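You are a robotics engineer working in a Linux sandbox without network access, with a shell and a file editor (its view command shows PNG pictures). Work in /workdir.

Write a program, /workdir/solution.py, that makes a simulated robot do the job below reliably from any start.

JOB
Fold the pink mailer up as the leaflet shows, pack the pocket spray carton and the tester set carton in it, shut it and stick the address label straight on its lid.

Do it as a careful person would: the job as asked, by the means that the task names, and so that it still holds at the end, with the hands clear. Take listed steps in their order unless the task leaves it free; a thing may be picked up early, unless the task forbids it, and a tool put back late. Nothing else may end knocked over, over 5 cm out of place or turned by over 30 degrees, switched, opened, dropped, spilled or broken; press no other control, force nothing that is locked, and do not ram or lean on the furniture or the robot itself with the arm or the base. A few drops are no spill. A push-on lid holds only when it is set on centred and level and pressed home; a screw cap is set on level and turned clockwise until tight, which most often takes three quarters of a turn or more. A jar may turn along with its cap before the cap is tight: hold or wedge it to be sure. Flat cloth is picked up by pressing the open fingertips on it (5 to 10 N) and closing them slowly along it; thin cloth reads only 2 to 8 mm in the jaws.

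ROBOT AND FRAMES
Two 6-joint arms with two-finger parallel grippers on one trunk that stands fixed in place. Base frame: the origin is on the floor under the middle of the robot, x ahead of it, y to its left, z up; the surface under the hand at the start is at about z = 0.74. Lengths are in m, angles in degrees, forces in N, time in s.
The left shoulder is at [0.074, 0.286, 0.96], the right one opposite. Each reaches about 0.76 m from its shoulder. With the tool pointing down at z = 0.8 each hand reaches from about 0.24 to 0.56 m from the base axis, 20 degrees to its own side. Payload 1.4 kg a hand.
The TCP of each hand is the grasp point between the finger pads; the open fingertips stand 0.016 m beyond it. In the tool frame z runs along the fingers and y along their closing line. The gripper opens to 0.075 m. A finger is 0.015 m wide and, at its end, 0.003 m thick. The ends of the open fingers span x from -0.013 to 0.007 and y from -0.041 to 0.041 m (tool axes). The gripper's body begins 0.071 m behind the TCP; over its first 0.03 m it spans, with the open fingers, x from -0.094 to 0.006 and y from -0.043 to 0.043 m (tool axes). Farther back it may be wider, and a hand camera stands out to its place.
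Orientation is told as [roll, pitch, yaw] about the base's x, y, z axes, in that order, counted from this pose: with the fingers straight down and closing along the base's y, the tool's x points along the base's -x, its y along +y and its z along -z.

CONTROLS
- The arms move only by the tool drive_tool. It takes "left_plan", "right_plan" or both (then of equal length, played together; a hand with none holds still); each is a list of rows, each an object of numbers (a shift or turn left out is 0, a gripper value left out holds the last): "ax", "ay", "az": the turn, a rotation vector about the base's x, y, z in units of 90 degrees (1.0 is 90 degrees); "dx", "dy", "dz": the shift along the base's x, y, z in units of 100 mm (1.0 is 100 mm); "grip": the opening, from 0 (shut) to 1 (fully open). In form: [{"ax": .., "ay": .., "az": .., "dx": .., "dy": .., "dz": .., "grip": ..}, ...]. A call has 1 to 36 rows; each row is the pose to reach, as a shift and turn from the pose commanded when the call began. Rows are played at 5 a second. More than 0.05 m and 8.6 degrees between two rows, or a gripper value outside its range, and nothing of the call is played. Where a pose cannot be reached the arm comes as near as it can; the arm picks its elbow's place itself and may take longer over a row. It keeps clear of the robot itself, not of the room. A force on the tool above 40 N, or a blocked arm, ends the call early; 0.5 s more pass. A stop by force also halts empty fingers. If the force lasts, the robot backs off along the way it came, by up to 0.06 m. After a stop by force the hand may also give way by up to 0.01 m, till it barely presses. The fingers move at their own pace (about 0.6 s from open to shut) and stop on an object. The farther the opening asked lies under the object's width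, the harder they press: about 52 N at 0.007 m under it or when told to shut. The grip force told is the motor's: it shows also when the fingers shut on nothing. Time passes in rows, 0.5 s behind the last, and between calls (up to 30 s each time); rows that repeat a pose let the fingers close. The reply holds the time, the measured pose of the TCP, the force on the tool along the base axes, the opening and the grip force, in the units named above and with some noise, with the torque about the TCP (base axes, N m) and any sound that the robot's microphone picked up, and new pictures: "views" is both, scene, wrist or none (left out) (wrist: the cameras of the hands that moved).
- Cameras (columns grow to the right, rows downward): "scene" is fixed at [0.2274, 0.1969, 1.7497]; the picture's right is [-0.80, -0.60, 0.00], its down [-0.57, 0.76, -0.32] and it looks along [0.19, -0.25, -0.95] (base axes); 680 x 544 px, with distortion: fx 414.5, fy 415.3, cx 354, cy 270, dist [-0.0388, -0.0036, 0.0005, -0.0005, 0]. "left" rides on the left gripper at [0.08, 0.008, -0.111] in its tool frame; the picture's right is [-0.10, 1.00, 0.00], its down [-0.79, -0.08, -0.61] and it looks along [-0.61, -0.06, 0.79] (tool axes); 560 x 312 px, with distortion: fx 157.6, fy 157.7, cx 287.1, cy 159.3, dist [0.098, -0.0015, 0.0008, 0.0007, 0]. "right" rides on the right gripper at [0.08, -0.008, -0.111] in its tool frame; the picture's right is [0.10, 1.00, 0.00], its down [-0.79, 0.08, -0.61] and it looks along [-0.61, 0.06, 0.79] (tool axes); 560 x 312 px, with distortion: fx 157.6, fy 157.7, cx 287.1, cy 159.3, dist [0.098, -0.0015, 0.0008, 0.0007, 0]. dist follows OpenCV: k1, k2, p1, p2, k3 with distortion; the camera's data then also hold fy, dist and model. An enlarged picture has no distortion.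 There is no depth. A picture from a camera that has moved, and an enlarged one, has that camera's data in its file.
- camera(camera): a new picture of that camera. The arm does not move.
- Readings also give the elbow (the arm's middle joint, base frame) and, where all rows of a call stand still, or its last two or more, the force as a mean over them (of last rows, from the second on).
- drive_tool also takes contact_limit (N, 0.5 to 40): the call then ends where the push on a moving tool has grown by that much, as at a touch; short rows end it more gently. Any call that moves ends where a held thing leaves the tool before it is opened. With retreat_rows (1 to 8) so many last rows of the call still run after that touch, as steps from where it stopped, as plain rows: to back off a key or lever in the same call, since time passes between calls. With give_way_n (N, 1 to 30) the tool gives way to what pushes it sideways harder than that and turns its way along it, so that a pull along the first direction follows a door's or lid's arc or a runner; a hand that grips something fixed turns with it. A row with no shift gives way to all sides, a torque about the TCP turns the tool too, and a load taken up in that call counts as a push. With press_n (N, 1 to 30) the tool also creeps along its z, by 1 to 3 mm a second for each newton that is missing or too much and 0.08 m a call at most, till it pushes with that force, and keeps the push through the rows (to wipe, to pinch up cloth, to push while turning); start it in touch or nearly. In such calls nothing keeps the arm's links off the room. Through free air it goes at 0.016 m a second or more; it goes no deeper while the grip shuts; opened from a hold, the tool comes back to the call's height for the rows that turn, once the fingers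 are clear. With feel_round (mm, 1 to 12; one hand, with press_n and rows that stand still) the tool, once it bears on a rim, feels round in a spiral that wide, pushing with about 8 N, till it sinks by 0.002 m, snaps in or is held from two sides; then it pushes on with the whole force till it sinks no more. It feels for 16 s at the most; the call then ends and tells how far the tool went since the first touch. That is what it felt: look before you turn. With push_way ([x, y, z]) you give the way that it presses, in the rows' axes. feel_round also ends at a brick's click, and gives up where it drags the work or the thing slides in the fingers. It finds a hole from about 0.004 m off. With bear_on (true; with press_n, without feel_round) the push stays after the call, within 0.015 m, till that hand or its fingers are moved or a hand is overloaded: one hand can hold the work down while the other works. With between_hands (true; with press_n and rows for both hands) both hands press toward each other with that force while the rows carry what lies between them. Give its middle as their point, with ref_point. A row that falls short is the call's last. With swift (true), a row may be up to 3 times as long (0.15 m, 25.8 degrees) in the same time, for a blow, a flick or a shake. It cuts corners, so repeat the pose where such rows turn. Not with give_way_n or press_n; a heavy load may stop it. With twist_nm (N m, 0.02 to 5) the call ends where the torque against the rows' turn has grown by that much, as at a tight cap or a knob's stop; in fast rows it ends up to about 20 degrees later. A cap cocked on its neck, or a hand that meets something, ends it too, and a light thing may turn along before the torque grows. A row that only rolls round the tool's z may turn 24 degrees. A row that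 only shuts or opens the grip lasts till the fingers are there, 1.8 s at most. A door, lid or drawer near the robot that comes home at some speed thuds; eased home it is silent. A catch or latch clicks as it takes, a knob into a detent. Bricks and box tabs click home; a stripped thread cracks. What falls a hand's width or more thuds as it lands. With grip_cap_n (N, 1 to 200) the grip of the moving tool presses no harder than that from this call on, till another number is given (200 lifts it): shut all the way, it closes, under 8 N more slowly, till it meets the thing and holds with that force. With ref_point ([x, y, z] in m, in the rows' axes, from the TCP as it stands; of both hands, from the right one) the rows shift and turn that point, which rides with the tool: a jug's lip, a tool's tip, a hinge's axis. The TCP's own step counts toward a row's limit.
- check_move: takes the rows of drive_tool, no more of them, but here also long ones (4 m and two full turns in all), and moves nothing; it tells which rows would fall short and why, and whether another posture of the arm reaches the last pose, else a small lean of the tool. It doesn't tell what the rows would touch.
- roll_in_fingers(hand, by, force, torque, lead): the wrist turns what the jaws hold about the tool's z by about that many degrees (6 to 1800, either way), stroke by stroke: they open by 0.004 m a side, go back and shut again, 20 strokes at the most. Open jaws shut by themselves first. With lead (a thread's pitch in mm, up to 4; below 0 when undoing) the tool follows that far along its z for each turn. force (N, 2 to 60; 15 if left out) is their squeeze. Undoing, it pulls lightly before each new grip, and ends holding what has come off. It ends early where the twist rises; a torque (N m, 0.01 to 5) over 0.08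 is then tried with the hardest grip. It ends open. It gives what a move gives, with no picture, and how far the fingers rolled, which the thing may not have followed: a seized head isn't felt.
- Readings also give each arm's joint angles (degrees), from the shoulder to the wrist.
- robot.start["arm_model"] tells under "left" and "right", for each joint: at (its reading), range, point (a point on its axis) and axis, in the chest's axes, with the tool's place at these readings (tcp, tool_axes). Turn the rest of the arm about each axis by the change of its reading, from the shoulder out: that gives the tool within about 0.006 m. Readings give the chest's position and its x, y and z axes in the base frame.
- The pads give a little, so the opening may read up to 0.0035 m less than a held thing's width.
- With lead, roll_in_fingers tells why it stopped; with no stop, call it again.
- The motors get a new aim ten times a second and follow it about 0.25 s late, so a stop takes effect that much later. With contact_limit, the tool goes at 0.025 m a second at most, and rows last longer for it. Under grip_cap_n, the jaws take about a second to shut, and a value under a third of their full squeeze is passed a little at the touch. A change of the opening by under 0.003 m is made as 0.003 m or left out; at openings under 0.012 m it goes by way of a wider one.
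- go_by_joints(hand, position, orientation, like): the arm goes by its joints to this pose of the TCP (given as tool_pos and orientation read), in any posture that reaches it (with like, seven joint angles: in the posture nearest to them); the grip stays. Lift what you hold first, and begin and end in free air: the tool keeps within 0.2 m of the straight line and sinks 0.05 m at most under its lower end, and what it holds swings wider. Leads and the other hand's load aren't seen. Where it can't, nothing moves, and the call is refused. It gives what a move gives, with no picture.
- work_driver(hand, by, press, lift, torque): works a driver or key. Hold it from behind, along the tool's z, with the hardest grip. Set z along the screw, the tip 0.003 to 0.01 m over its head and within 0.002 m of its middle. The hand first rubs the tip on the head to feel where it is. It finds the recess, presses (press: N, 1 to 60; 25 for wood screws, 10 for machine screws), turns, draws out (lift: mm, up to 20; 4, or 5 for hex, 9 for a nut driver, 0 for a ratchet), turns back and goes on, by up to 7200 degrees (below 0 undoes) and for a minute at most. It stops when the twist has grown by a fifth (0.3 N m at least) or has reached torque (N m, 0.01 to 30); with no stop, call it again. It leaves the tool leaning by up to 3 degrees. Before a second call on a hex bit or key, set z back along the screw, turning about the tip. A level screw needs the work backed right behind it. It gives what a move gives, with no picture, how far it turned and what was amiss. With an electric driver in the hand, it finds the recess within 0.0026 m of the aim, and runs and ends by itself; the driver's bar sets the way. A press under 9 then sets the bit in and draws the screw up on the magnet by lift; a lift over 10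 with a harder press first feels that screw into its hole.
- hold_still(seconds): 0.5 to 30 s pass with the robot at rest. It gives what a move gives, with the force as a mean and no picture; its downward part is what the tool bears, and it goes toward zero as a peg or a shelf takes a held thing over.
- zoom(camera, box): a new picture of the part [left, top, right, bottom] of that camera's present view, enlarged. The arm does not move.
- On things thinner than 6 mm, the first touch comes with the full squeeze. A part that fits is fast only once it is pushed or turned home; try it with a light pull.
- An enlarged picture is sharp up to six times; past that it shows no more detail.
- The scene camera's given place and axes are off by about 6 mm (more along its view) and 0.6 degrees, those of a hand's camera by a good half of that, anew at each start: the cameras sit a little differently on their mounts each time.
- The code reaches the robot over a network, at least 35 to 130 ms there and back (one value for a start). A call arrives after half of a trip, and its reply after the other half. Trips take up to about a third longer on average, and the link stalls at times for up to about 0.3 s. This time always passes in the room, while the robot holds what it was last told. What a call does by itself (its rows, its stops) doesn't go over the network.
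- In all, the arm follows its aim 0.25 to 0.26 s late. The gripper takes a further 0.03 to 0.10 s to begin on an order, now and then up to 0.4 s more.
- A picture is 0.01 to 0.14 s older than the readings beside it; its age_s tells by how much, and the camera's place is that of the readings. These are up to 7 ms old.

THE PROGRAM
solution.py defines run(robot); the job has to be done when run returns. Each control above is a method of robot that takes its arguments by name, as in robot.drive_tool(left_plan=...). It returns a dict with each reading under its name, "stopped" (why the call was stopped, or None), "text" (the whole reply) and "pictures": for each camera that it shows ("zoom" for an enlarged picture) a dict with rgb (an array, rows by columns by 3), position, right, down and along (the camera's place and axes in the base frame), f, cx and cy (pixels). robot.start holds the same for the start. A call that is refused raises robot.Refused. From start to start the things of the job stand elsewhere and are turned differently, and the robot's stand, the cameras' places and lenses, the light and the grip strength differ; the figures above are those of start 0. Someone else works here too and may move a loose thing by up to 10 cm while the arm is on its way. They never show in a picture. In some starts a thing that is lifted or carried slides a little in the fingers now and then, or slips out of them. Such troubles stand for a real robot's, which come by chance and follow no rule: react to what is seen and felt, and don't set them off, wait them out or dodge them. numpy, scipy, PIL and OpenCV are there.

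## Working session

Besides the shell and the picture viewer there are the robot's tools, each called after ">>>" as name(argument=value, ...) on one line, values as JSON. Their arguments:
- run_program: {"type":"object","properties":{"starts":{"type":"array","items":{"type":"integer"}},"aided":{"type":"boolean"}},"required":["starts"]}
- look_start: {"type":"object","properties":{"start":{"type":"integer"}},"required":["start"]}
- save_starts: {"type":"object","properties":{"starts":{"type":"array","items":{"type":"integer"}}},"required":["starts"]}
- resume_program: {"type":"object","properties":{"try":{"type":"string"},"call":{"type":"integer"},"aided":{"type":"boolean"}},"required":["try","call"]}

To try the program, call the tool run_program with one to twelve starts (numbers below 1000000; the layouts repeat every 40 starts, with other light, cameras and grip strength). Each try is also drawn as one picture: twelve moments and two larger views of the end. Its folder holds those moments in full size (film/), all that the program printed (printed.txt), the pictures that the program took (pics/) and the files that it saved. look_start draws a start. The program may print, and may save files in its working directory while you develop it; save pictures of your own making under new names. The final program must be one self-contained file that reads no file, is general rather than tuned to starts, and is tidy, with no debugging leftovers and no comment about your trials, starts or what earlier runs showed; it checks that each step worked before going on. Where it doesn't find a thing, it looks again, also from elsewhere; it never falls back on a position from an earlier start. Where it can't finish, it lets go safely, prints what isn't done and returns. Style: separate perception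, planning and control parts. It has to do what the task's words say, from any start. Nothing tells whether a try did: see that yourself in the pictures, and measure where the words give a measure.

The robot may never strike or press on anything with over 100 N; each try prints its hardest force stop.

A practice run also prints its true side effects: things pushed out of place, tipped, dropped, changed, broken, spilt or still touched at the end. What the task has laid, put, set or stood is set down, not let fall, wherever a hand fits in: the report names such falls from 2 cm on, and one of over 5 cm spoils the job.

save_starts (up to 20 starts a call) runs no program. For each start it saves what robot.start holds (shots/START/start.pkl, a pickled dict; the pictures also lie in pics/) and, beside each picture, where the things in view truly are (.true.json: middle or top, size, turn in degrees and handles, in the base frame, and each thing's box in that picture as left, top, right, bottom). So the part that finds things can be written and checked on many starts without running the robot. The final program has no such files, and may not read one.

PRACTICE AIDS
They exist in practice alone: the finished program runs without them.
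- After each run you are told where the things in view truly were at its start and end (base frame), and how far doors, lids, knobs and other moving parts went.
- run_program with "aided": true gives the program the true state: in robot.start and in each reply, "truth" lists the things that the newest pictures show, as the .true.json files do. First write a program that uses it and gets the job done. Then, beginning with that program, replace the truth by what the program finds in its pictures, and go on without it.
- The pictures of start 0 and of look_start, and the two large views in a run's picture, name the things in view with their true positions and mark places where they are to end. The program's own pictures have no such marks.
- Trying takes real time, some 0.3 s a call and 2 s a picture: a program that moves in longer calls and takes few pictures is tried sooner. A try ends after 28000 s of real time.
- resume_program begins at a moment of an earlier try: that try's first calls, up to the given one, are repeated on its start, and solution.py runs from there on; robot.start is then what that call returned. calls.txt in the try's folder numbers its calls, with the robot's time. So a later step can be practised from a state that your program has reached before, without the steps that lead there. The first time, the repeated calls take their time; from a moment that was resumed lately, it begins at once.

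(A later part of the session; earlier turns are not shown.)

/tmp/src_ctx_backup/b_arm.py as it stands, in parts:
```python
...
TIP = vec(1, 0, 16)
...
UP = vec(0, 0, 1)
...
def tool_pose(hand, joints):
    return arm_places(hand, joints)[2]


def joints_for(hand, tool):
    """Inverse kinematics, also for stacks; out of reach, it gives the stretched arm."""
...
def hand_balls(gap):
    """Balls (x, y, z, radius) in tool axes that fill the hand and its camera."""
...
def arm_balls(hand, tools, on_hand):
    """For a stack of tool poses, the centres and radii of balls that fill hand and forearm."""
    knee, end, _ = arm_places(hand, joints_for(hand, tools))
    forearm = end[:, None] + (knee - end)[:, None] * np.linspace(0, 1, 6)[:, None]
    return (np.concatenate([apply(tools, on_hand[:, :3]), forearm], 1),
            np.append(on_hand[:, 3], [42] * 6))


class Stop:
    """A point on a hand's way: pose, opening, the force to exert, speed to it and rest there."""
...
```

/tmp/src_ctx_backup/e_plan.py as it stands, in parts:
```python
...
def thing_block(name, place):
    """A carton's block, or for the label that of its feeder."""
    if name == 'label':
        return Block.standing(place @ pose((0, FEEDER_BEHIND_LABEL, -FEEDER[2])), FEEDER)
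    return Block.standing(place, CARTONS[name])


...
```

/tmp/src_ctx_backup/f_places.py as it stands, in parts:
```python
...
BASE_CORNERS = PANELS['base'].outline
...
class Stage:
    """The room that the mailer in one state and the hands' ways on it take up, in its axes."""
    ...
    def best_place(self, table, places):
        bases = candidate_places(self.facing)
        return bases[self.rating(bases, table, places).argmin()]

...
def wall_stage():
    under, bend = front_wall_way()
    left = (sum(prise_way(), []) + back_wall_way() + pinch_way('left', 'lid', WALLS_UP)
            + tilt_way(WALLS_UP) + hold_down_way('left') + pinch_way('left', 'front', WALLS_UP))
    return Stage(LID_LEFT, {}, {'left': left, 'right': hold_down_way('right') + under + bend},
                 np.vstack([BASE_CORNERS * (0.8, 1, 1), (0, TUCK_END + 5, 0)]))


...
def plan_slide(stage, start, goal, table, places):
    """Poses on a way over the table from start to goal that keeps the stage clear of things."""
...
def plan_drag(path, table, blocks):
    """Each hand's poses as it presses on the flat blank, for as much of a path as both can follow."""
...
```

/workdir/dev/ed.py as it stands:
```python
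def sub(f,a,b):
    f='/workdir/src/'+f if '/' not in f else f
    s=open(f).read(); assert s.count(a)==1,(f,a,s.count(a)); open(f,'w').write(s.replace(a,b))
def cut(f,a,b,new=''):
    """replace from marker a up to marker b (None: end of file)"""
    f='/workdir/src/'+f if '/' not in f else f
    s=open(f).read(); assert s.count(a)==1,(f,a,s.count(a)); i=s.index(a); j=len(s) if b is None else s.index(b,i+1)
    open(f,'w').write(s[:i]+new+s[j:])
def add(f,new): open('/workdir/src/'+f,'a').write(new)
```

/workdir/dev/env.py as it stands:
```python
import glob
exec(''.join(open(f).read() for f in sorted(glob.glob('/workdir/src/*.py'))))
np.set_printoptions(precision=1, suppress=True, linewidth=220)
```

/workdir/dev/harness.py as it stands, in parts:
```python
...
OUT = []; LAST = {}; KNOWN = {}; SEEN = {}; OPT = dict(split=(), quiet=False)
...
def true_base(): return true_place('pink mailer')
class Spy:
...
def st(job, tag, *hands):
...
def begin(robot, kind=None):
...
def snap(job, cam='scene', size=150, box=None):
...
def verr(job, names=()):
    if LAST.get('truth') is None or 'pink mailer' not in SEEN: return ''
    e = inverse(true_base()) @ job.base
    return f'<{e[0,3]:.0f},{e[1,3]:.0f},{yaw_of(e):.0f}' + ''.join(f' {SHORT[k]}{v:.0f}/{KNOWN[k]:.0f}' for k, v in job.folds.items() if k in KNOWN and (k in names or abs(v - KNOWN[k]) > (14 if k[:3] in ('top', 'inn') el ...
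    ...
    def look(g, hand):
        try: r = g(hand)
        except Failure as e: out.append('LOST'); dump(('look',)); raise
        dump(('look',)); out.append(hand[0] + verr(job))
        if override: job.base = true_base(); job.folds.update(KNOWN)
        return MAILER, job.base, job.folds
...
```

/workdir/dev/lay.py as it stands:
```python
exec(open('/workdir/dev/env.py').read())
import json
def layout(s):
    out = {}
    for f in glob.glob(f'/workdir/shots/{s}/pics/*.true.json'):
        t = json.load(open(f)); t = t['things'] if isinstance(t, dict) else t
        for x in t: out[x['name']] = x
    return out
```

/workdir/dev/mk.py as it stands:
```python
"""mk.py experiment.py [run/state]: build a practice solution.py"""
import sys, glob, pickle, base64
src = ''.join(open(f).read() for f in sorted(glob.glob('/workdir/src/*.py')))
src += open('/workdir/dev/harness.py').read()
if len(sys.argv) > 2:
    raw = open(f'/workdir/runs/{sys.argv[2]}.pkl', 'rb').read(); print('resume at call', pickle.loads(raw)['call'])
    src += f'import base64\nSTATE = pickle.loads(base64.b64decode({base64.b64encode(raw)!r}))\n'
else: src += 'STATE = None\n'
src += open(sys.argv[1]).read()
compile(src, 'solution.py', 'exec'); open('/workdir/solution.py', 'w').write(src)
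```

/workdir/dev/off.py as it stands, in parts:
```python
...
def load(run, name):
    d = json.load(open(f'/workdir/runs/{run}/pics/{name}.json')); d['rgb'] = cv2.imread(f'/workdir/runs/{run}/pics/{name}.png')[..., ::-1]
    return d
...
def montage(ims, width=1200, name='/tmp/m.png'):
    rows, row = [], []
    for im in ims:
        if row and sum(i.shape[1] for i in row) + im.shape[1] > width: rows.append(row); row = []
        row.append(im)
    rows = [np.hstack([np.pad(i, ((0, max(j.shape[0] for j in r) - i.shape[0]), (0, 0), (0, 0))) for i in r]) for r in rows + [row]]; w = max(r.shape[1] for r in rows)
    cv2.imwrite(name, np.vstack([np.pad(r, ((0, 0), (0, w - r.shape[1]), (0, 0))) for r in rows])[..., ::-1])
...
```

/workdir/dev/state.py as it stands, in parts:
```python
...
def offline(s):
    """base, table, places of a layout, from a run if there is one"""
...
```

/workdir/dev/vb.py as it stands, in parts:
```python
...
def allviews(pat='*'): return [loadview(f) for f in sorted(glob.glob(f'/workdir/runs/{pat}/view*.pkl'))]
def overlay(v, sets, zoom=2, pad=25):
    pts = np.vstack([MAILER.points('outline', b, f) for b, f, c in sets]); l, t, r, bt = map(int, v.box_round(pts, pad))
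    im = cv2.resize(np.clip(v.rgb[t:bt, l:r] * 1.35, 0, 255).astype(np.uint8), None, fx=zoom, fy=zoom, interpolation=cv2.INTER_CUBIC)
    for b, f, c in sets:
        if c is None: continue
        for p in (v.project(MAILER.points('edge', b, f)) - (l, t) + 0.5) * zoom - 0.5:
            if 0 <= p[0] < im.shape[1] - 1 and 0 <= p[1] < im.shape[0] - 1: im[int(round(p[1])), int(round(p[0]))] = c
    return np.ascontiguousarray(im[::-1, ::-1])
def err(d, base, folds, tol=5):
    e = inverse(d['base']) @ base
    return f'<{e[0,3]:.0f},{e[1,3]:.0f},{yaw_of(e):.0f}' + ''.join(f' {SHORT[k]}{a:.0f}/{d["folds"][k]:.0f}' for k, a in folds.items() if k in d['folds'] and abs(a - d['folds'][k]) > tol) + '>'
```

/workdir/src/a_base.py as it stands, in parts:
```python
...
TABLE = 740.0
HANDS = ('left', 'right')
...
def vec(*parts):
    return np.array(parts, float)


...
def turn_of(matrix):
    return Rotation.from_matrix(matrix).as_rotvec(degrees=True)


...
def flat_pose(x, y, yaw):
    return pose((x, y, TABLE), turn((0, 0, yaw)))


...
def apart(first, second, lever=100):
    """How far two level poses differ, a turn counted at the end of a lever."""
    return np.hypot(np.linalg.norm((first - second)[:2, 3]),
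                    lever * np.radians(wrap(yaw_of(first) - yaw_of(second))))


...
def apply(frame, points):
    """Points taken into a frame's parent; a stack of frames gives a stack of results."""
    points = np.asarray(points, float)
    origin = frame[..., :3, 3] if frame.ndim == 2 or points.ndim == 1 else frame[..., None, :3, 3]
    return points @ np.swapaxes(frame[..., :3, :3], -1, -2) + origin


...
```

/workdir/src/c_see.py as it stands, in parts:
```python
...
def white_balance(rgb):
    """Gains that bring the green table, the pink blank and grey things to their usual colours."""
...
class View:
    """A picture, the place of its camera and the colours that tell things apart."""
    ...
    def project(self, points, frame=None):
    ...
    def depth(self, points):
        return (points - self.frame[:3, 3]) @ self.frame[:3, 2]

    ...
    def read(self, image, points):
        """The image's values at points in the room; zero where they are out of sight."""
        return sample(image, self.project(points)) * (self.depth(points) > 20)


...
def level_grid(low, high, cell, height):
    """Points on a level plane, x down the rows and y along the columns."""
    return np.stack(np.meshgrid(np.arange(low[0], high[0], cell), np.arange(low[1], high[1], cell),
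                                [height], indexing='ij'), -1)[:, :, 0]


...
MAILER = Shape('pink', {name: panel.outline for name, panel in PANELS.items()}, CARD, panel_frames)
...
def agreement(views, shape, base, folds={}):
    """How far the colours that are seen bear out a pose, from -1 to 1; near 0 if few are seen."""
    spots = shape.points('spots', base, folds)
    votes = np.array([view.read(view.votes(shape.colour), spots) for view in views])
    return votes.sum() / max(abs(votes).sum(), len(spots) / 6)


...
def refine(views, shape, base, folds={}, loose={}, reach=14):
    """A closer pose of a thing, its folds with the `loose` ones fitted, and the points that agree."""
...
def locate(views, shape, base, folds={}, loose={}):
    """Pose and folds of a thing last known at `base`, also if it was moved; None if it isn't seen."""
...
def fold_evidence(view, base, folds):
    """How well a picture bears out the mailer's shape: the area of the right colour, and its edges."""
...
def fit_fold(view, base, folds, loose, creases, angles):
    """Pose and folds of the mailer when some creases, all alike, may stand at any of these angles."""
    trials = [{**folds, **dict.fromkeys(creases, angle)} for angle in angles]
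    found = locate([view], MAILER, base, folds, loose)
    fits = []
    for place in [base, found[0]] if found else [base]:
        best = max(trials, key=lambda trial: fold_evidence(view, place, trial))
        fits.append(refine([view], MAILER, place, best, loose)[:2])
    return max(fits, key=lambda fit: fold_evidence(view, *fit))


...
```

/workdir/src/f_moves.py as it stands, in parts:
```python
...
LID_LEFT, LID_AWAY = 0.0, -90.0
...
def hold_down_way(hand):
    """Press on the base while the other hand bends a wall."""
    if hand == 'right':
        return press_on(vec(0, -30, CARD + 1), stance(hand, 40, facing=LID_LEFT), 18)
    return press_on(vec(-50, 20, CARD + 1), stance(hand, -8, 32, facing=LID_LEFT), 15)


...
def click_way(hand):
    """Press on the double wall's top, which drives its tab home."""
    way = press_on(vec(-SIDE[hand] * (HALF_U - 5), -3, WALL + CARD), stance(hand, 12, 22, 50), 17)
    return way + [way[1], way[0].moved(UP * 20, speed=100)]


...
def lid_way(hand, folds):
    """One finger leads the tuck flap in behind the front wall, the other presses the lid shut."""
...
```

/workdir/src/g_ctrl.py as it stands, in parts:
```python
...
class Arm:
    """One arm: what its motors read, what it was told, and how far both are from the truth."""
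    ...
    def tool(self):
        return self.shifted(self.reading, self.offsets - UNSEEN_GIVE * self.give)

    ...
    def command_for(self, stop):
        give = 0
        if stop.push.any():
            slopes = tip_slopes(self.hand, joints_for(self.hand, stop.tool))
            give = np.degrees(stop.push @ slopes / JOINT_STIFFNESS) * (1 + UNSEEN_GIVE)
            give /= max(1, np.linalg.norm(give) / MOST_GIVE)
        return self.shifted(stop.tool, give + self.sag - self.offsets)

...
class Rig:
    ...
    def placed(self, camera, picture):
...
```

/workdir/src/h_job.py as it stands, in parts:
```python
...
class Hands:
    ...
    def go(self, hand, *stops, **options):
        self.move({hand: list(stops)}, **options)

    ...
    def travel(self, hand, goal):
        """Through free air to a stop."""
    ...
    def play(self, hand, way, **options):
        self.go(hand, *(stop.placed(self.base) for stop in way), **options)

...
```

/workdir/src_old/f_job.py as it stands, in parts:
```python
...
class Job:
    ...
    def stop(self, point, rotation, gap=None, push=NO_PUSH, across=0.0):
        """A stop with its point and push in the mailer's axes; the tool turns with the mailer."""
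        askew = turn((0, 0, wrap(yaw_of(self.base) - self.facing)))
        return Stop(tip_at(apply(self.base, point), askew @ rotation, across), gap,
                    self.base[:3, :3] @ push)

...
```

```bash
cd /workdir && sed -n 2,60p runs/081_start1/log.txt | grep -v '^\[s' | cut -c1-200 | grep -v FAIL; for s in 0:35 1:32 2:78; do awk -v n=${s#*:} '$1>=n-4 && $1<=n' runs/081_start${s%:*}/calls.txt | cut -c1-150; done; grep -v FAIL runs/081_start2/log.txt | head -4 | cut -c1-200
```

```text
put_aside spray CLEAR@51(a hand was stopped on its way) l<-1,-1,0> l<0,0,1> sp<5,2,-0> sp<10,-3,-1> 
lay_out_blank(437,-72,8) 
calibrate 
raise_back_wall r<-1,-0,-0> l<-1,-0,-0> m<0,1,-0 B80/80> B=80
raise_front_wall l<-2,3,-0> r<-1,-1,-1> m<1,1,-0 F96/84> B=75 F=84
bring l front(405,0,-90) l<-1,2,-0 F96/84> B=73 F=87
fold_ear r front r<0,-0,-0 F96/87> m<0,-1,-0 F96/87 fe+95/88> fe+=88
fold_ear r back l<-4,-1,-1 F96/84> r<-0,-0,0 F96/84> m<-0,-0,-0 F96/84 be+90/96> B=87 be+=96 F=84 L=2
roll_side_wall r r<-0,-0,-0 F96/84> m<2,0,-0 F96/84 o+90/90> be+=89 fe+=89 i+=100 o+=90 t+=79
lock_side_wall r r<3,0,-1 F96/84> !(heard: click) F=88 i+=85 t+=95
bring r front(404,-9,-88) r<0,-0,-0> F=90
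fold_ear l front l<-2,-3,-0> m<-2,-1,-0 fe-85/88> fe-=88
fold_ear l back l<-2,-1,-0> m<-2,-1,-0 be-90/91> B=89 be-=91 fe-=87
roll_side_wall l l<-3,-1,-0> !(heard: click) m<-4,-1,-0 o-90/90> fe-=89 i-=96 o-=90 t-=84
lock_side_wall l 
pack spray l<-3,-2,0> sp<4,-5,-1> sp<0,-1,-1> L=-0
pack tester l<-4,-0,0> te<-4,-2,-0> MOVED te<-4,-4,-1> te<0,0,-0> 
bring l tuck(375,-105,-90) l<-4,-2,0> 
fold_wing r r<1,-3,-0> m<2,-2,-0 w+94/102> w+=102
fold_wing l r<2,-3,0> MOVED r<3,-3,-0> l<-0,-1,0> m<-1,2,0 w-90/98> w-=98
fold_tuck r m<3,-0,-1 T44/50> T=50
shut_lid r CLEAR@487(the lid does not stay shut) r<6,3,-0> m<6,3,-1 L91/91 w+90/101> B=91 L=91 T=88
take_label r<7,2,-1 w+90/101> la<1,-7,-0> 
GAVE UP in step 24: a hand was stopped on its way
END t=1030 i-96 t-83 sp(-2,23,180)z11 te(1,25,0)z29 la(133,266,136)z196
{'name': 'address label', 'centre': [0.285, -0.472, 0.936], 'size': [0.06, 0.08, 0.0], 'yaw': -40.0, 'tilt': 89, 'foot_top_z': [0.888, 0.984]}
31 56.9 s drive_tool
32 57.0 s camera
33 57.1 s camera
34 61.0 s drive_tool
35 69.7 s drive_tool
28 50.7 s check_move
29 54.3 s drive_tool
30 54.4 s camera
31 54.4 s camera
32 58.7 s drive_tool
74 127.9 s camera
75 128.0 s camera
76 131.7 s drive_tool
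77 139.8 s drive_tool
78 142.8 s drive_tool
calibrate 
put_aside spray sp<1,4,-1> te<2,3,-1> la<-113,-202,11> sp<0,3,-0> MOVED sp<1,4,-0> sp<-2,2,-1> 
put_aside tester te<-1,2,-1> te<-6,-1,-0> 
GAVE UP in step 2: the blank does not follow the hands
```

```bash
cd /workdir && cat > /tmp/t.py <<'EOF'
exec(open('/workdir/dev/off.py').read())
ims=[]
for s in (0,1,2):
    im=cv2.imread(f'runs/081_start{s}/snaps.png')[...,::-1]; ims.append(im[:270,:760])
montage(ims,800)
EOF
python /tmp/t.py
```

```text
(no output)
```

View /tmp/m.png

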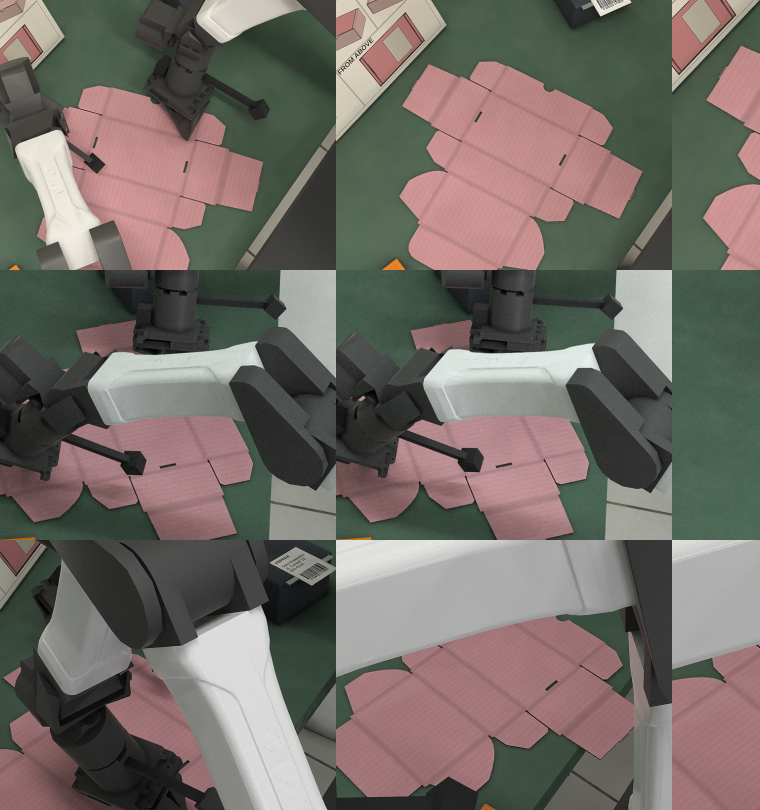

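```bash
cd /workdir && grep -rho "the arm was blocked[^']*" runs/*/printed.txt | sort | uniq -c | sort -rn | head -5; grep -n "" runs/081_start1/calls.txt | awk -F'[: ]' '$2>=468 && $2<=492' | cut -d: -f2 | tr '\n' ';'; ls runs/081_start1/film; cat > /tmp/t.py <<'EOF'
exec(open('/workdir/dev/vb.py').read())
V={d['name'][4:]:(v,d) for v,d in allviews('081_start1')}
ks=[k for k in V if 465<int(k)<500]; print(ks)
ims=[V[k][0].rgb[::-1,::-1] for k in ks[:4]]
ims.append(cv2.imread('runs/081_start1/snaps.png')[:270,672:1100][...,::-1])
v,d=[x for x in V.values() if x[1]['tag'][1:2]==(['front'],)][0]
ims.append(overlay(v,[(d['base'],d['folds'],(0,255,255)),(*d['got'],(255,255,0))],1,10)); print(v.rgb.shape)
print(np.array([fold_evidence(v,d['got'][0],{**d['got'][1],'front':a}) for a in range(60,111,4)]).round().astype(int))
montage(ims,1150)
EOF
python /tmp/t.py
```

```text
      4 the arm was blocked (hand on something ) 
      2 the arm was blocked; the commanded pose is now the measured one
      1 the arm was blocked (hand on something outside); the commanded pose is now the measured one
468 889.5 s check_move;469 895.1 s drive_tool;470 895.1 s camera;471 897.1 s camera;472 897.3 s check_move;473 899.3 s drive_tool;474 899.3 s camera;475 899.8 s camera;476 900.1 s check_move;477 906.7 s drive_tool;478 906.8 s camera;479 915.0 s drive_tool;480 922.8 s drive_tool;481 925.9 s drive_tool;482 926.8 s drive_tool;483 927.6 s drive_tool;484 927.8 s check_move;485 931.8 s drive_tool;486 931.9 s camera;487 933.7 s camera;488 933.8 s zoom;489 934.6 s drive_tool;490 935.4 s drive_tool;491 935.6 s check_move;492 936.6 s drive_tool;00_0s.png
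01_92s.png
02_209s.png
03_388s.png
04_473s.png
05_573s.png
06_662s.png
07_770s.png
08_831s.png
09_897s.png
10_955s.png
11_1031s.png
['471', '475', '487']
(545, 680, 3)
[1223 1229 1238 1251 1267 1316 1328 1329 1286 1278 1271 1261 1253]
```

View /tmp/m.png

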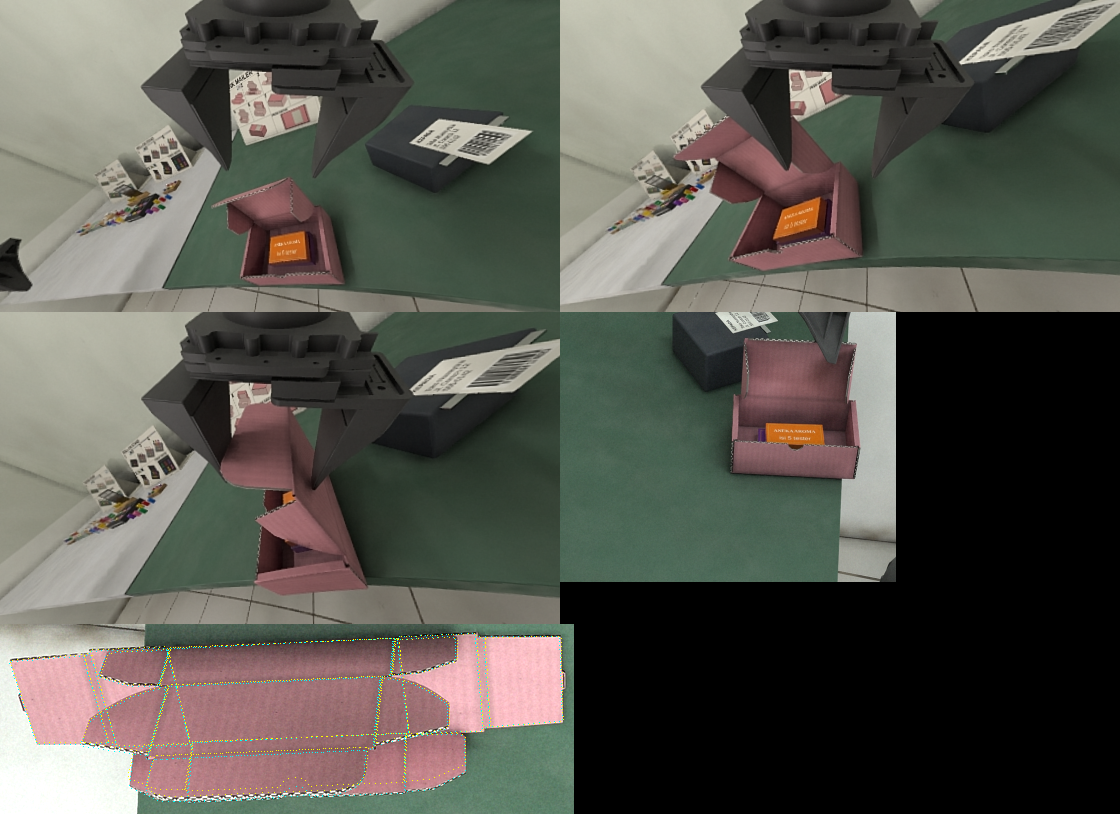

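```bash
cd /workdir && cat > /tmp/t.py <<'EOF'
exec(open('/workdir/dev/vb.py').read())
v,d=[x for x in allviews('081_start1') if x[1]['tag'][1:2]==(['front'],)][0]
b,f=d['before']; print(err(d,b,f,1))
r=refine([v],MAILER,b,f,{'back':3}); print(err(d,*r[:2],1),r[2],agreement([v],MAILER,*r[:2]))
r=locate([v],MAILER,b,f,{'back':3}); print(r and err(d,*r,1))
for base,ff in ((b,f),(r[0],f),r): print(np.array([fold_evidence(v,base,{**ff,'front':a}) for a in range(60,111,4)]).round().astype(int))
EOF
python /tmp/t.py; grep '^\[s2[01]' runs/081_start1/log.txt; cat > dev/x2.py <<'EOF'
def run(robot):
    job = begin(robot); hand = 'right'
    job.look(hand); print(verr(job, ['lid', 'tuck']))
    way = lid_way(hand, job.folds)
    job.travel(hand, way[0].placed(job.base)); job.go(hand, Stop(), grip_cap_n=10)
    for k, s in enumerate(way[1:], 1):
        job.play(hand, [s]); st(job, f'{k}', hand)
        if k in (1, 2, 4, 6, 8): snap(job, hand, box=(140, 0, 420, 260))
        if OUT: print(OUT); OUT.clear()
        if apart(true_base(), job.base) > 25: snap(job); break
EOF
python dev/mk.py dev/x2.py 081_start1/s21
```

```text
<5,-3,-5 B84/75 F86/84>
<1,1,-0 F86/84> 253 0.9847311
<1,1,-0 F86/84>
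[735 738 741 745 750 751 754 755 762 766 758 751 746]
[929 932 937 940 949 963 971 965 944 935 929 924 921]
[1221 1228 1238 1250 1267 1315 1326 1326 1282 1274 1267 1256 1249]
[s20 465]
[s21 471]
resume at call 471
```

```bash
cd /workdir && cat > /tmp/e.py <<'EOF'
exec(open('/workdir/dev/ed.py').read())
cut('c_see.py', "    trials = [{**folds,", "    return max(fits,", """    fits = []
    for place, others in filter(None, [(base, folds), locate([view], MAILER, base, folds, loose)]):
        best = max(({**others, **dict.fromkeys(creases, angle)} for angle in angles),
                   key=lambda trial: fold_evidence(view, place, trial))
        fits.append(refine([view], MAILER, place, best, loose)[:2])
""")
EOF
python /tmp/e.py; python dev/mk.py dev/x2.py 081_start1/s21
```

```text
resume at call 471
```

>>> resume_program(try="081_start1", call=471, aided=true)

```text
start 1: the program ran to its end; ended at 941 s after 65 calls; force stops 0; side effects: none; picture: runs/082_start1/film.png
truly, at the start (base frame, m): pink mailer middle [0.49, -0.077, 0.741], turned -66.0 degrees; pocket spray carton middle [0.435, 0.255, 0.749], turned 137.0 degrees; pink mailer inside top [0.493, -0.076, 0.742], turned -66.0 degrees; tester set carton middle [0.613, 0.194, 0.748], turned -76.0 degrees; address label middle [0.49, -0.405, 0.815], turned -56.0 degrees; pink mailer front wall middle [0.417, -0.11, 0.741], turned to 0.0 degrees (shut 90.0, open 0.0); pink mailer right front ear middle [0.462, -0.207, 0.741], turned to -0.0 degrees (shut 90.0, open 0.0); pink mailer left front ear middle [0.374, -0.013, 0.741], turned to -0.0 degrees (shut 90.0, open 0.0); pink mailer right outer wall middle [0.538, -0.183, 0.741], turned to -0.0 degrees (shut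 90.0, open 0.0); pink mailer right wall top middle [0.551, -0.213, 0.741], turned to -0.0 degrees (shut 90.0, open 0.0); pink mailer right inner wall middle [0.564, -0.241, 0.741], turned to -0.0 degrees (shut 90.0, open 0.0); label feeder middle [0.526, -0.381, 0.777], turned -56.0 degrees; pink mailer left outer wall middle [0.442, 0.029, 0.741], turned to -0.0 degrees (shut 90.0, open 0.0); pink mailer right back ear middle [0.606, -0.142, 0.741], turned to 0.0 degrees (shut 90.0, open 0.0); pink mailer back wall middle [0.563, -0.044, 0.741], turned to -0.0 degrees (shut 90.0, open 0.0); pink mailer left wall top middle [0.429, 0.058, 0.741], turned to -0.0 degrees (shut 90.0, open 0.0)
truly, at the end (base frame, m): pink mailer middle [0.375, -0.099, 0.741], turned -89.0 degrees; pocket spray carton middle [0.372, -0.095, 0.751], turned 90.0 degrees; pink mailer inside top [0.379, -0.099, 0.742], turned -89.0 degrees; tester set carton middle [0.367, -0.099, 0.769], turned -89.0 degrees; address label middle [0.49, -0.405, 0.815], turned -56.0 degrees; pink mailer lid middle [0.375, -0.099, 0.798], turned to 91.2 degrees (shut 90.0, open 0.0); pink mailer front wall middle [0.323, -0.099, 0.77], turned to 89.1 degrees (shut 90.0, open 0.0); pink mailer tuck flap middle [0.326, -0.099, 0.769], turned to 88.3 degrees (shut 90.0, open 0.0); pink mailer right wall top middle [0.376, -0.183, 0.8], turned to 93.0 degrees (shut 90.0, open 0.0); pink mailer right lid wing middle [0.376, -0.172, 0.776], turned to 101.4 degrees (shut 90.0, open 0.0); pink mailer right front ear middle [0.347, -0.183, 0.769], turned to 89.4 degrees (shut 90.0, open 0.0); pink mailer left wall top middle [0.374, -0.014, 0.8], turned to 83.4 degrees (shut 90.0, open 0.0); pink mailer right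 inner wall middle [0.376, -0.18, 0.771], turned to 86.3 degrees (shut 90.0, open 0.0); pink mailer right outer wall middle [0.376, -0.186, 0.771], turned to 89.5 degrees (shut 90.0, open 0.0); pink mailer left lid wing middle [0.375, -0.024, 0.776], turned to 97.5 degrees (shut 90.0, open 0.0); pink mailer back wall middle [0.426, -0.098, 0.771], turned to 91.3 degrees (shut 90.0, open 0.0)
truly, parts that move: pink mailer front wall turns from 90 (shut) to 0 (open) degrees: 0 at the start, 0 to 141.5 on the way, 89.1 at the end; pink mailer right front ear turns from 90 (shut) to 0 (open) degrees: -0 at the start, -11 to 148.9 on the way, 89.4 at the end; pink mailer left front ear turns from 90 (shut) to 0 (open) degrees: -0 at the start, -11 to 149.2 on the way, 89.4 at the end; pink mailer right outer wall turns from 90 (shut) to 0 (open) degrees: -0 at the start, -0 to 90.3 on the way, 89.5 at the end; pink mailer right wall top turns from 90 (shut) to 0 (open) degrees: -0 at the start, -0 to 94.6 on the way, 93 at the end; pink mailer right inner wall turns from 90 (shut) to 0 (open) degrees: -0 at the start, -0 to 110.4 on the way, 86.3 at the end; pink mailer left outer wall turns from 90 (shut) to 0 (open) degrees: -0 at the start, -0 to 89.9 on the way, 89.6 at the end; pink mailer right back ear turns from 90 (shut) to 0 (open) degrees: 0 at the start, -4.9 to 161.4 on the way, 89.5 at the end
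<2,-2,-1 L-1/-1 T52/50>
1: r[7 65 205] lag[-1 3 4] F[0 1 2] g72 box[-2 2 0]y1 
2: r[6 55 189] lag[1 1 5] F[0 0 2] g72 box[-2 2 0]y1 L=3 T=52
3: r[7 44 175] lag[0 -1 6] F[0 -1 1] g72 box[-2 2 0]y1 L=7 T=69
4: r[6 40 165] lag[0 -3 6] F[0 1 0] g72 box[-2 2 0]y1 T=82
5: r[7 35 153] lag[-1 -5 5] F[0 0 -1] g60 box[-2 2 0]y1 T=99
6: r[5 22 140] lag[1 -5 6] F[0 0 0] g45 box[-2 2 0]y1 B=91 L=12 T=114
7: r[6 1 122] lag[-1 -2 4] F[0 1 -1] g34 box[-3 5 0]y0 L=30
8: r[5 -8 108] lag[0 -3 2] F[0 -1 -1] g37 box[-3 6 0]y0 L=41
9: r[5 -17 91] lag[1 0 6] F[1 -2 2] g39 box[-2 7 0]y0 L=57 T=109
10: r[5 -21 78] lag[2 0 9] F[2 -4 6] g39 box[-2 8 0]y0 L=68 T=106
11: r[6 -21 71] lag[2 -4 7] F[2 -6 7] g42 box[-2 10 0]y-1 L=74 T=104
12: r[3 -19 74] lag[-1 -13 -3] F[1 -6 3] g56 box[-2 10 2]y-1t2 F=88 L=72 T=101
13: r[1 -23 73] lag[1 -18 -6] F[0 -3 -1] g66 box[-3 8 10]y-1t11 
14: r[0 -33 51] lag[3 -12 2] F[2 -5 2] g69 box[-2 1 0]y0 L=91 T=88
15: r[-1 -34 51] lag[3 -12 3] F[2 -4 -3] g69 box[-2 0 0]y0 
16: r[1 -35 51] lag[2 -10 2] F[2 -5 6] g68 box[-2 0 0]y0 
17: r[3 -45 115] lag[0 0 8] F[1 -2 5] g68 box[-2 0 0]y0
```

```bash
cd /workdir && cat > /tmp/t.py <<'EOF'
exec(open('/workdir/dev/state.py').read())
def off(hand,stop):
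    a=Arm(hand); c=a.command_for(stop); g=joints_for(hand,c)-joints_for(hand,stop.tool)
    return f'{hand[0]} tip{apply(stop.tool,TIP)[:2].round()} d{np.linalg.norm((c-stop.tool)[:3,3]):.0f} r{np.linalg.norm(turn_of(c[:3,:3]@stop.tool[:3,:3].T)):.0f} {g}'
for s in (1,0,7):
    base,t,pl=offline(s); stage,mover=wall_stage(),Stage(LID_LEFT, {}, {}, np.array([(0, 41, 0)]) + BASE_CORNERS / 2)
    path=plan_slide(mover,base,stage.best_place(t,pl),t,pl); tools=plan_drag(path,t,[thing_block(n,p) for n,p in pl.items()]+[t])
    print(s,len(path),len(tools['left']))
    for h in HANDS:
        T=tools[h]; st_=np.diff(T[:,:3,3],axis=0); pulls=st_/np.maximum(np.linalg.norm(st_,axis=1,keepdims=True),3)*6.5
        print('  ',off(h,Stop(T[0],push=UP*-13))); 
        k=max(range(len(pulls)),key=lambda k: np.linalg.norm((Arm(h).command_for(Stop(T[k+1],push=UP*-13+pulls[k]))-T[k+1])[:3,3])); print('   max',k,off(h,Stop(T[k+1],push=UP*-13+pulls[k])))
b=flat_pose(435,-60,0)
print(off('right',hold_down_way('right')[-1].placed(b))); print(off('left',hold_down_way('left')[-1].placed(b)))
b=flat_pose(405,0,-90); print(off('right',click_way('right')[2].placed(b)))
EOF
python /tmp/t.py; grep -l "blocked" runs/*/printed.txt | tr '\n' ' '; grep -h -B1 "STOP.*blocked" runs/0[0-7]*/printed.txt | cut -c1-170 | tail -8
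```

```text
1 15 15
   l tip[600.  43.] d121 r19 [-0.   5.9  3.5  9.5 -2.9 -1.4]
   max 0 l tip[596.  47.] d127 r22 [-0.5  5.   3.7 13.2 -3.  -1.8]
   r tip[ 421. -146.] d44 r7 [ 0.   3.7  1.8 -1.9 -6.2 -1.4]
   max 5 r tip[ 422. -185.] d69 r14 [ -1.7   3.9   2.2  -0.  -12.5  -3.1]
0 17 17
   l tip[362.  -4.] d62 r11 [-0.   4.1  2.3  2.8 -5.9 -1.4]
   max 14 l tip[588. -67.] d138 r21 [-3.2  6.1  3.5  8.6 -9.2 -2.6]
   r tip[ 447. -222.] d42 r6 [-0.   3.8  1.7 -3.5 -5.7 -1.4]
   max 5 r tip[ 442. -222.] d78 r16 [ 0.4  4.8  3.7  6.4 -5.6 -1.4]
7 20 20
   l tip[530.  54.] d95 r15 [-0.   5.2  3.   6.7 -4.1 -1.4]
   max 2 l tip[522.  61.] d116 r21 [-1.2  5.   3.7 11.6 -6.7 -2.4]
   r tip[ 326. -108.] d39 r8 [-0.   3.1  1.6 -0.5 -6.5 -1.4]
   max 17 r tip[546. -56.] d90 r15 [ -2.5   4.8   2.1   2.5 -10.4  -2.4]
r tip[435. -90.] d82 r15 [ -0.    5.4   2.5  -0.6 -13.4  -3.2]
l tip[385. -40.] d77 r12 [0.  5.3 2.9 3.1 5.6 0.6]
r tip[402. -82.] d106 r20 [-0.   5.1  3.8 10.7 -4.4 -2. ]
runs/026_start7/printed.txt runs/037_start11/printed.txt runs/074_start7/printed.txt runs/081_start0/printed.txt runs/081_start1/printed.txt runs/081_start2/printed.txt back15 z 1.04 3.01 moved [ 2.6 21. ] card [ 4. 16.] 0.0 F [0. 0. 0.] mu nan
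!!STOP stopped in row 11 (right hand): the arm was blocked; the commanded pose is now the measured one
--
!!STOP stopped in row 17 (left hand): the arm was blocked (hand on something outside); the commanded pose is now the measured one
--
[s7 193] fold_ear r back l<-3,-1,-0> r<-1,-1,-0> m<-1,-2,-0 be+90/93 T-14/0> B=88 be+=93 F=83 L=2
[s8 214] !!STOP stopped in row 5 (right hand): the arm was blocked; the commanded pose is now the measured one
```

```bash
cd /workdir && cat > /tmp/t.py <<'EOF'
exec(open('/workdir/dev/off.py').read())
fs=sorted(glob.glob('runs/081_start2/pics/*.png'))[:16]; print([os.path.basename(f)[:-4] for f in fs])
G={c:white_balance(load('081_start2','000_'+c)['rgb']) for c in ('scene','left','right')}
ims=[]
for f in fs:
    n=os.path.basename(f)[:-4]
    if 'zoom' in n or (n[4:]=='scene' and len([i for i in ims if i.shape[0]>200])>=2): continue
    v=View(load('081_start2',n),G[n[4:]]); im=v.rgb.copy(); im[v.colours['white']]=(255,255,0)
    for p,c in (((210,-138,815),(255,0,0)),((382,-293,815),(0,0,255))):
        q=v.project(vec(*p)); 
        if v.depth(vec(*p))>0: cv2.circle(im,(int(q[0]),int(q[1])),14,c,3)
    ims.append(cv2.resize(im,None,fx=.5,fy=.5,interpolation=cv2.INTER_AREA))
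montage(ims[:9],1150)
import json
L=[]
for s in range(20):
    t=json.load(open(glob.glob(f'shots/{s}/pics/000_scene.true.json')[0])); t=t['things'] if isinstance(t,dict) else t
    L+=[(round(x['centre'][0]*1000),round(x['centre'][1]*1000),int(x['yaw'])) for x in t if x['name']=='address label']
print(L)
EOF
python /tmp/t.py
```

```text
['000_left', '000_right', '000_scene', '006_scene', '007_zoom', '011_left', '014_left', '020_right', '024_right', '029_scene', '030_scene', '031_scene', '035_left', '039_left', '040_scene', '043_left']
[(459, -388, -117), (490, -405, -56), (382, -293, -103), (431, -392, -121), (230, -312, -67), (356, -237, -92), (449, -347, -73), (433, -366, -95), (395, -377, -66), (275, -260, -78), (433, -325, -90), (333, -275, -90), (527, -339, -74), (468, -279, -56), (448, -277, -82), (320, -312, -104), (454, -326, -105), (412, -329, -128), (298, -241, -87), (380, -255, -87)]
```

View /tmp/m.png

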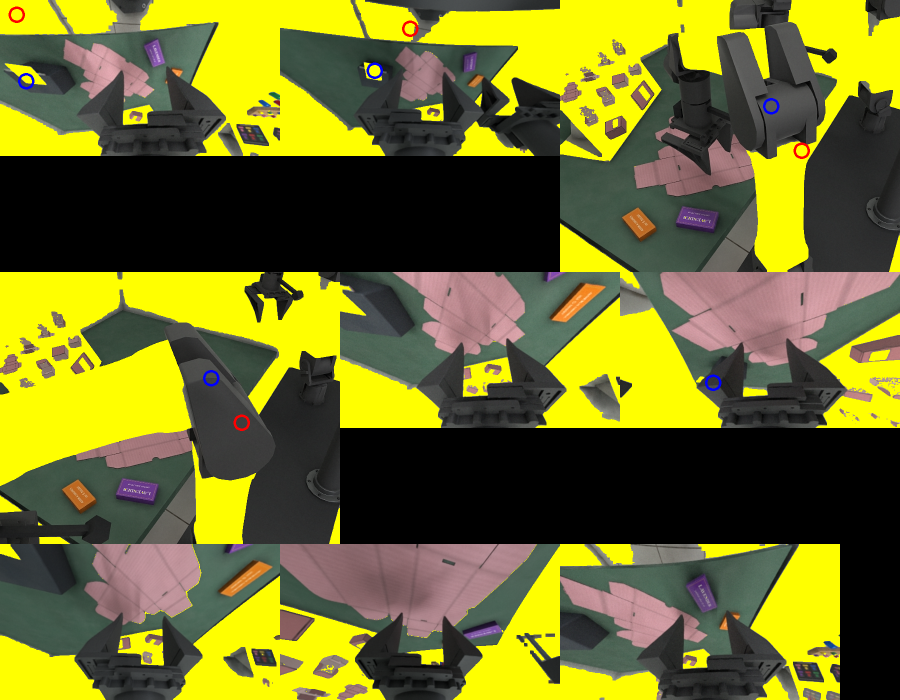

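```bash
cd /workdir && sed -n '1,/^def tool_pose/p' src/b_arm.py | grep -v '^$' | head -50; sed -n '/^def arm_balls/,$p' src/b_arm.py | head -24; cat > /tmp/t.py <<'EOF'
exec(open('/workdir/dev/off.py').read())
C=[vec(*pickle.load(open(f'shots/{s}/start.pkl','rb'))['pictures']['scene']['position'])*1000 for s in range(20)]
print([tuple(map(int,c)) for c in C])
pts=level_grid((300,-190),(560,120),20,TABLE+40).reshape(-1,3)
def hidden(hand,j,c):
    ce,r=arm_balls(hand,tool_pose(hand,j)[None],hand_balls(75)); ce=ce[0]
    d=pts-c; d/=np.linalg.norm(d,axis=1,keepdims=True); rel=ce-c
    return (np.linalg.norm(np.cross(d[:,None],rel),axis=2)<r).any(1).mean()
for j in ((-40,5,98,72,90,0),(-40,-25,115,80,90,0),(-60,5,98,72,90,0),(-40,-40,130,80,90,0),(-40,30,80,65,90,0)):
    j=vec(*j); t=tool_pose('left',j); print(j,apply(t,TIP).round(),t[:3,2].round(1), [round(100*max(hidden(h,j,c) for h in HANDS)) for c in C])
EOF
python /tmp/t.py
```

```text
# ============================================================== the robot's shape
FULL_GAP = 75.0
TIP = vec(1, 0, 16)
WRIST = vec(-44, 0, -166)
SHOULDER = vec(60, 300, 960)
UPPER_ARM, FOREARM, WRIST_LINK, ELBOW_BEND = 264.0, 252.2, 74.0, 13.76
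JOINT_RANGE = np.array([[-148, 173], [-88, 118], [2, 175], [-88, 88], [2, 178], [-118, 118]])
UP = vec(0, 0, 1)
def arm_places(hand, joints):
    """Forward kinematics, also for stacks: the elbow, the forearm's end and the tool's pose."""
    s = SIDE[hand]
    swing, lift, elbow, pitch, side, roll = np.moveaxis(np.asarray(joints, float)[..., None], -2, 0)
    out = cosd(swing) * (1, 0, 0) - s * sind(swing) * (0, 1, 0)
    fore, bend = lift + elbow - ELBOW_BEND, lift + elbow + pitch
    link = out * sind(bend) + UP * cosd(bend)
    knee = SHOULDER * (1, s, 1) + out * (20 + UPPER_ARM * sind(lift)) + UP * UPPER_ARM * cosd(lift)
    end = knee + FOREARM * (out * sind(fore) + UP * cosd(fore))
    z = link * sind(side) + s * cosd(side) * np.cross(UP, out)
    x = out * cosd(bend) - UP * sind(bend)
    x = x * cosd(roll) - s * sind(roll) * np.cross(z, x)
    tool = np.zeros(x.shape[:-1] + (4, 4))
    tool[..., :3, :3] = np.stack([x, np.cross(z, x), z], -1)
    tool[..., :3, 3], tool[..., 3, 3] = end + link * WRIST_LINK - tool[..., :3, :3] @ WRIST, 1
    return knee, end, tool
def tool_pose(hand, joints):
def arm_balls(hand, tools, on_hand):
    """For a stack of tool poses, the centres and radii of balls that fill hand and forearm."""
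    knee, end, _ = arm_places(hand, joints_for(hand, tools))
    forearm = end[:, None] + (knee - end)[:, None] * np.linspace(0, 1, 6)[:, None]
    return (np.concatenate([apply(tools, on_hand[:, :3]), forearm], 1),
            np.append(on_hand[:, 3], [42] * 6))


class Stop:
    """A point on a hand's way: pose, opening, the force to exert, speed to it and rest there."""

    def __init__(self, tool=None, gap=None, push=(0, 0, 0), speed=120.0, rest=0.0):
        self.tool, self.gap, self.push = tool, gap, np.asarray(push, float)
        self.speed, self.rest = speed, rest

    def but(self, **changes):
        return Stop(**{**vars(self), **changes})

    def placed(self, frame):
        return self.but(tool=frame @ self.tool, push=frame[:3, :3] @ self.push)

    def moved(self, shift, **changes):
        return self.but(tool=pose(shift) @ self.tool, **changes)
[(227, 196, 1749), (408, 966, 1788), (3, 552, 1434), (450, -465, 1780), (-62, -299, 2079), (204, 151, 1783), (229, -105, 1773), (81, -85, 1762), (-109, -35, 2079), (133, 1289, 1964), (283, 299, 1742), (207, 126, 1779), (165, -85, 2122), (241, 201, 1791), (30, -16, 1716), (186, -20, 1826), (71, 175, 2114), (61, -65, 1698), (328, -103, 1861), (64, -28, 2110)]
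[-40.   5.  98.  72.  90.   0.] [269. 475. 967.] [ 0.1  0.1 -1. ] [0, 0, 99, 0, 0, 0, 0, 0, 0, 43, 0, 0, 0, 0, 0, 0, 0, 0, 0, 0]
[-40. -25. 115.  80.  90.   0.] [178. 399. 999.] [ 0.1  0.1 -1. ] [0, 0, 91, 0, 0, 0, 0, 0, 0, 4, 0, 0, 0, 0, 0, 0, 0, 0, 0, 0]
[-60.   5.  98.  72.  90.   0.] [196. 536. 967.] [ 0.   0.1 -1. ] [0, 0, 80, 0, 0, 0, 0, 0, 0, 3, 0, 0, 0, 0, 0, 0, 0, 0, 0, 0]
[-40. -40. 130.  80.  90.   0.] [133. 361. 962.] [ 0.1  0.1 -1. ] [0, 0, 90, 0, 0, 0, 0, 0, 0, 0, 0, 0, 0, 0, 0, 0, 0, 0, 0, 0]
[-40.  30.  80.  65.  90.   0.] [351. 544. 902.] [ 0.1  0.1 -1. ] [0, 0, 23, 0, 0, 0, 0, 0, 0, 27, 0, 0, 0, 0, 0, 0, 0, 0, 0, 0]
```

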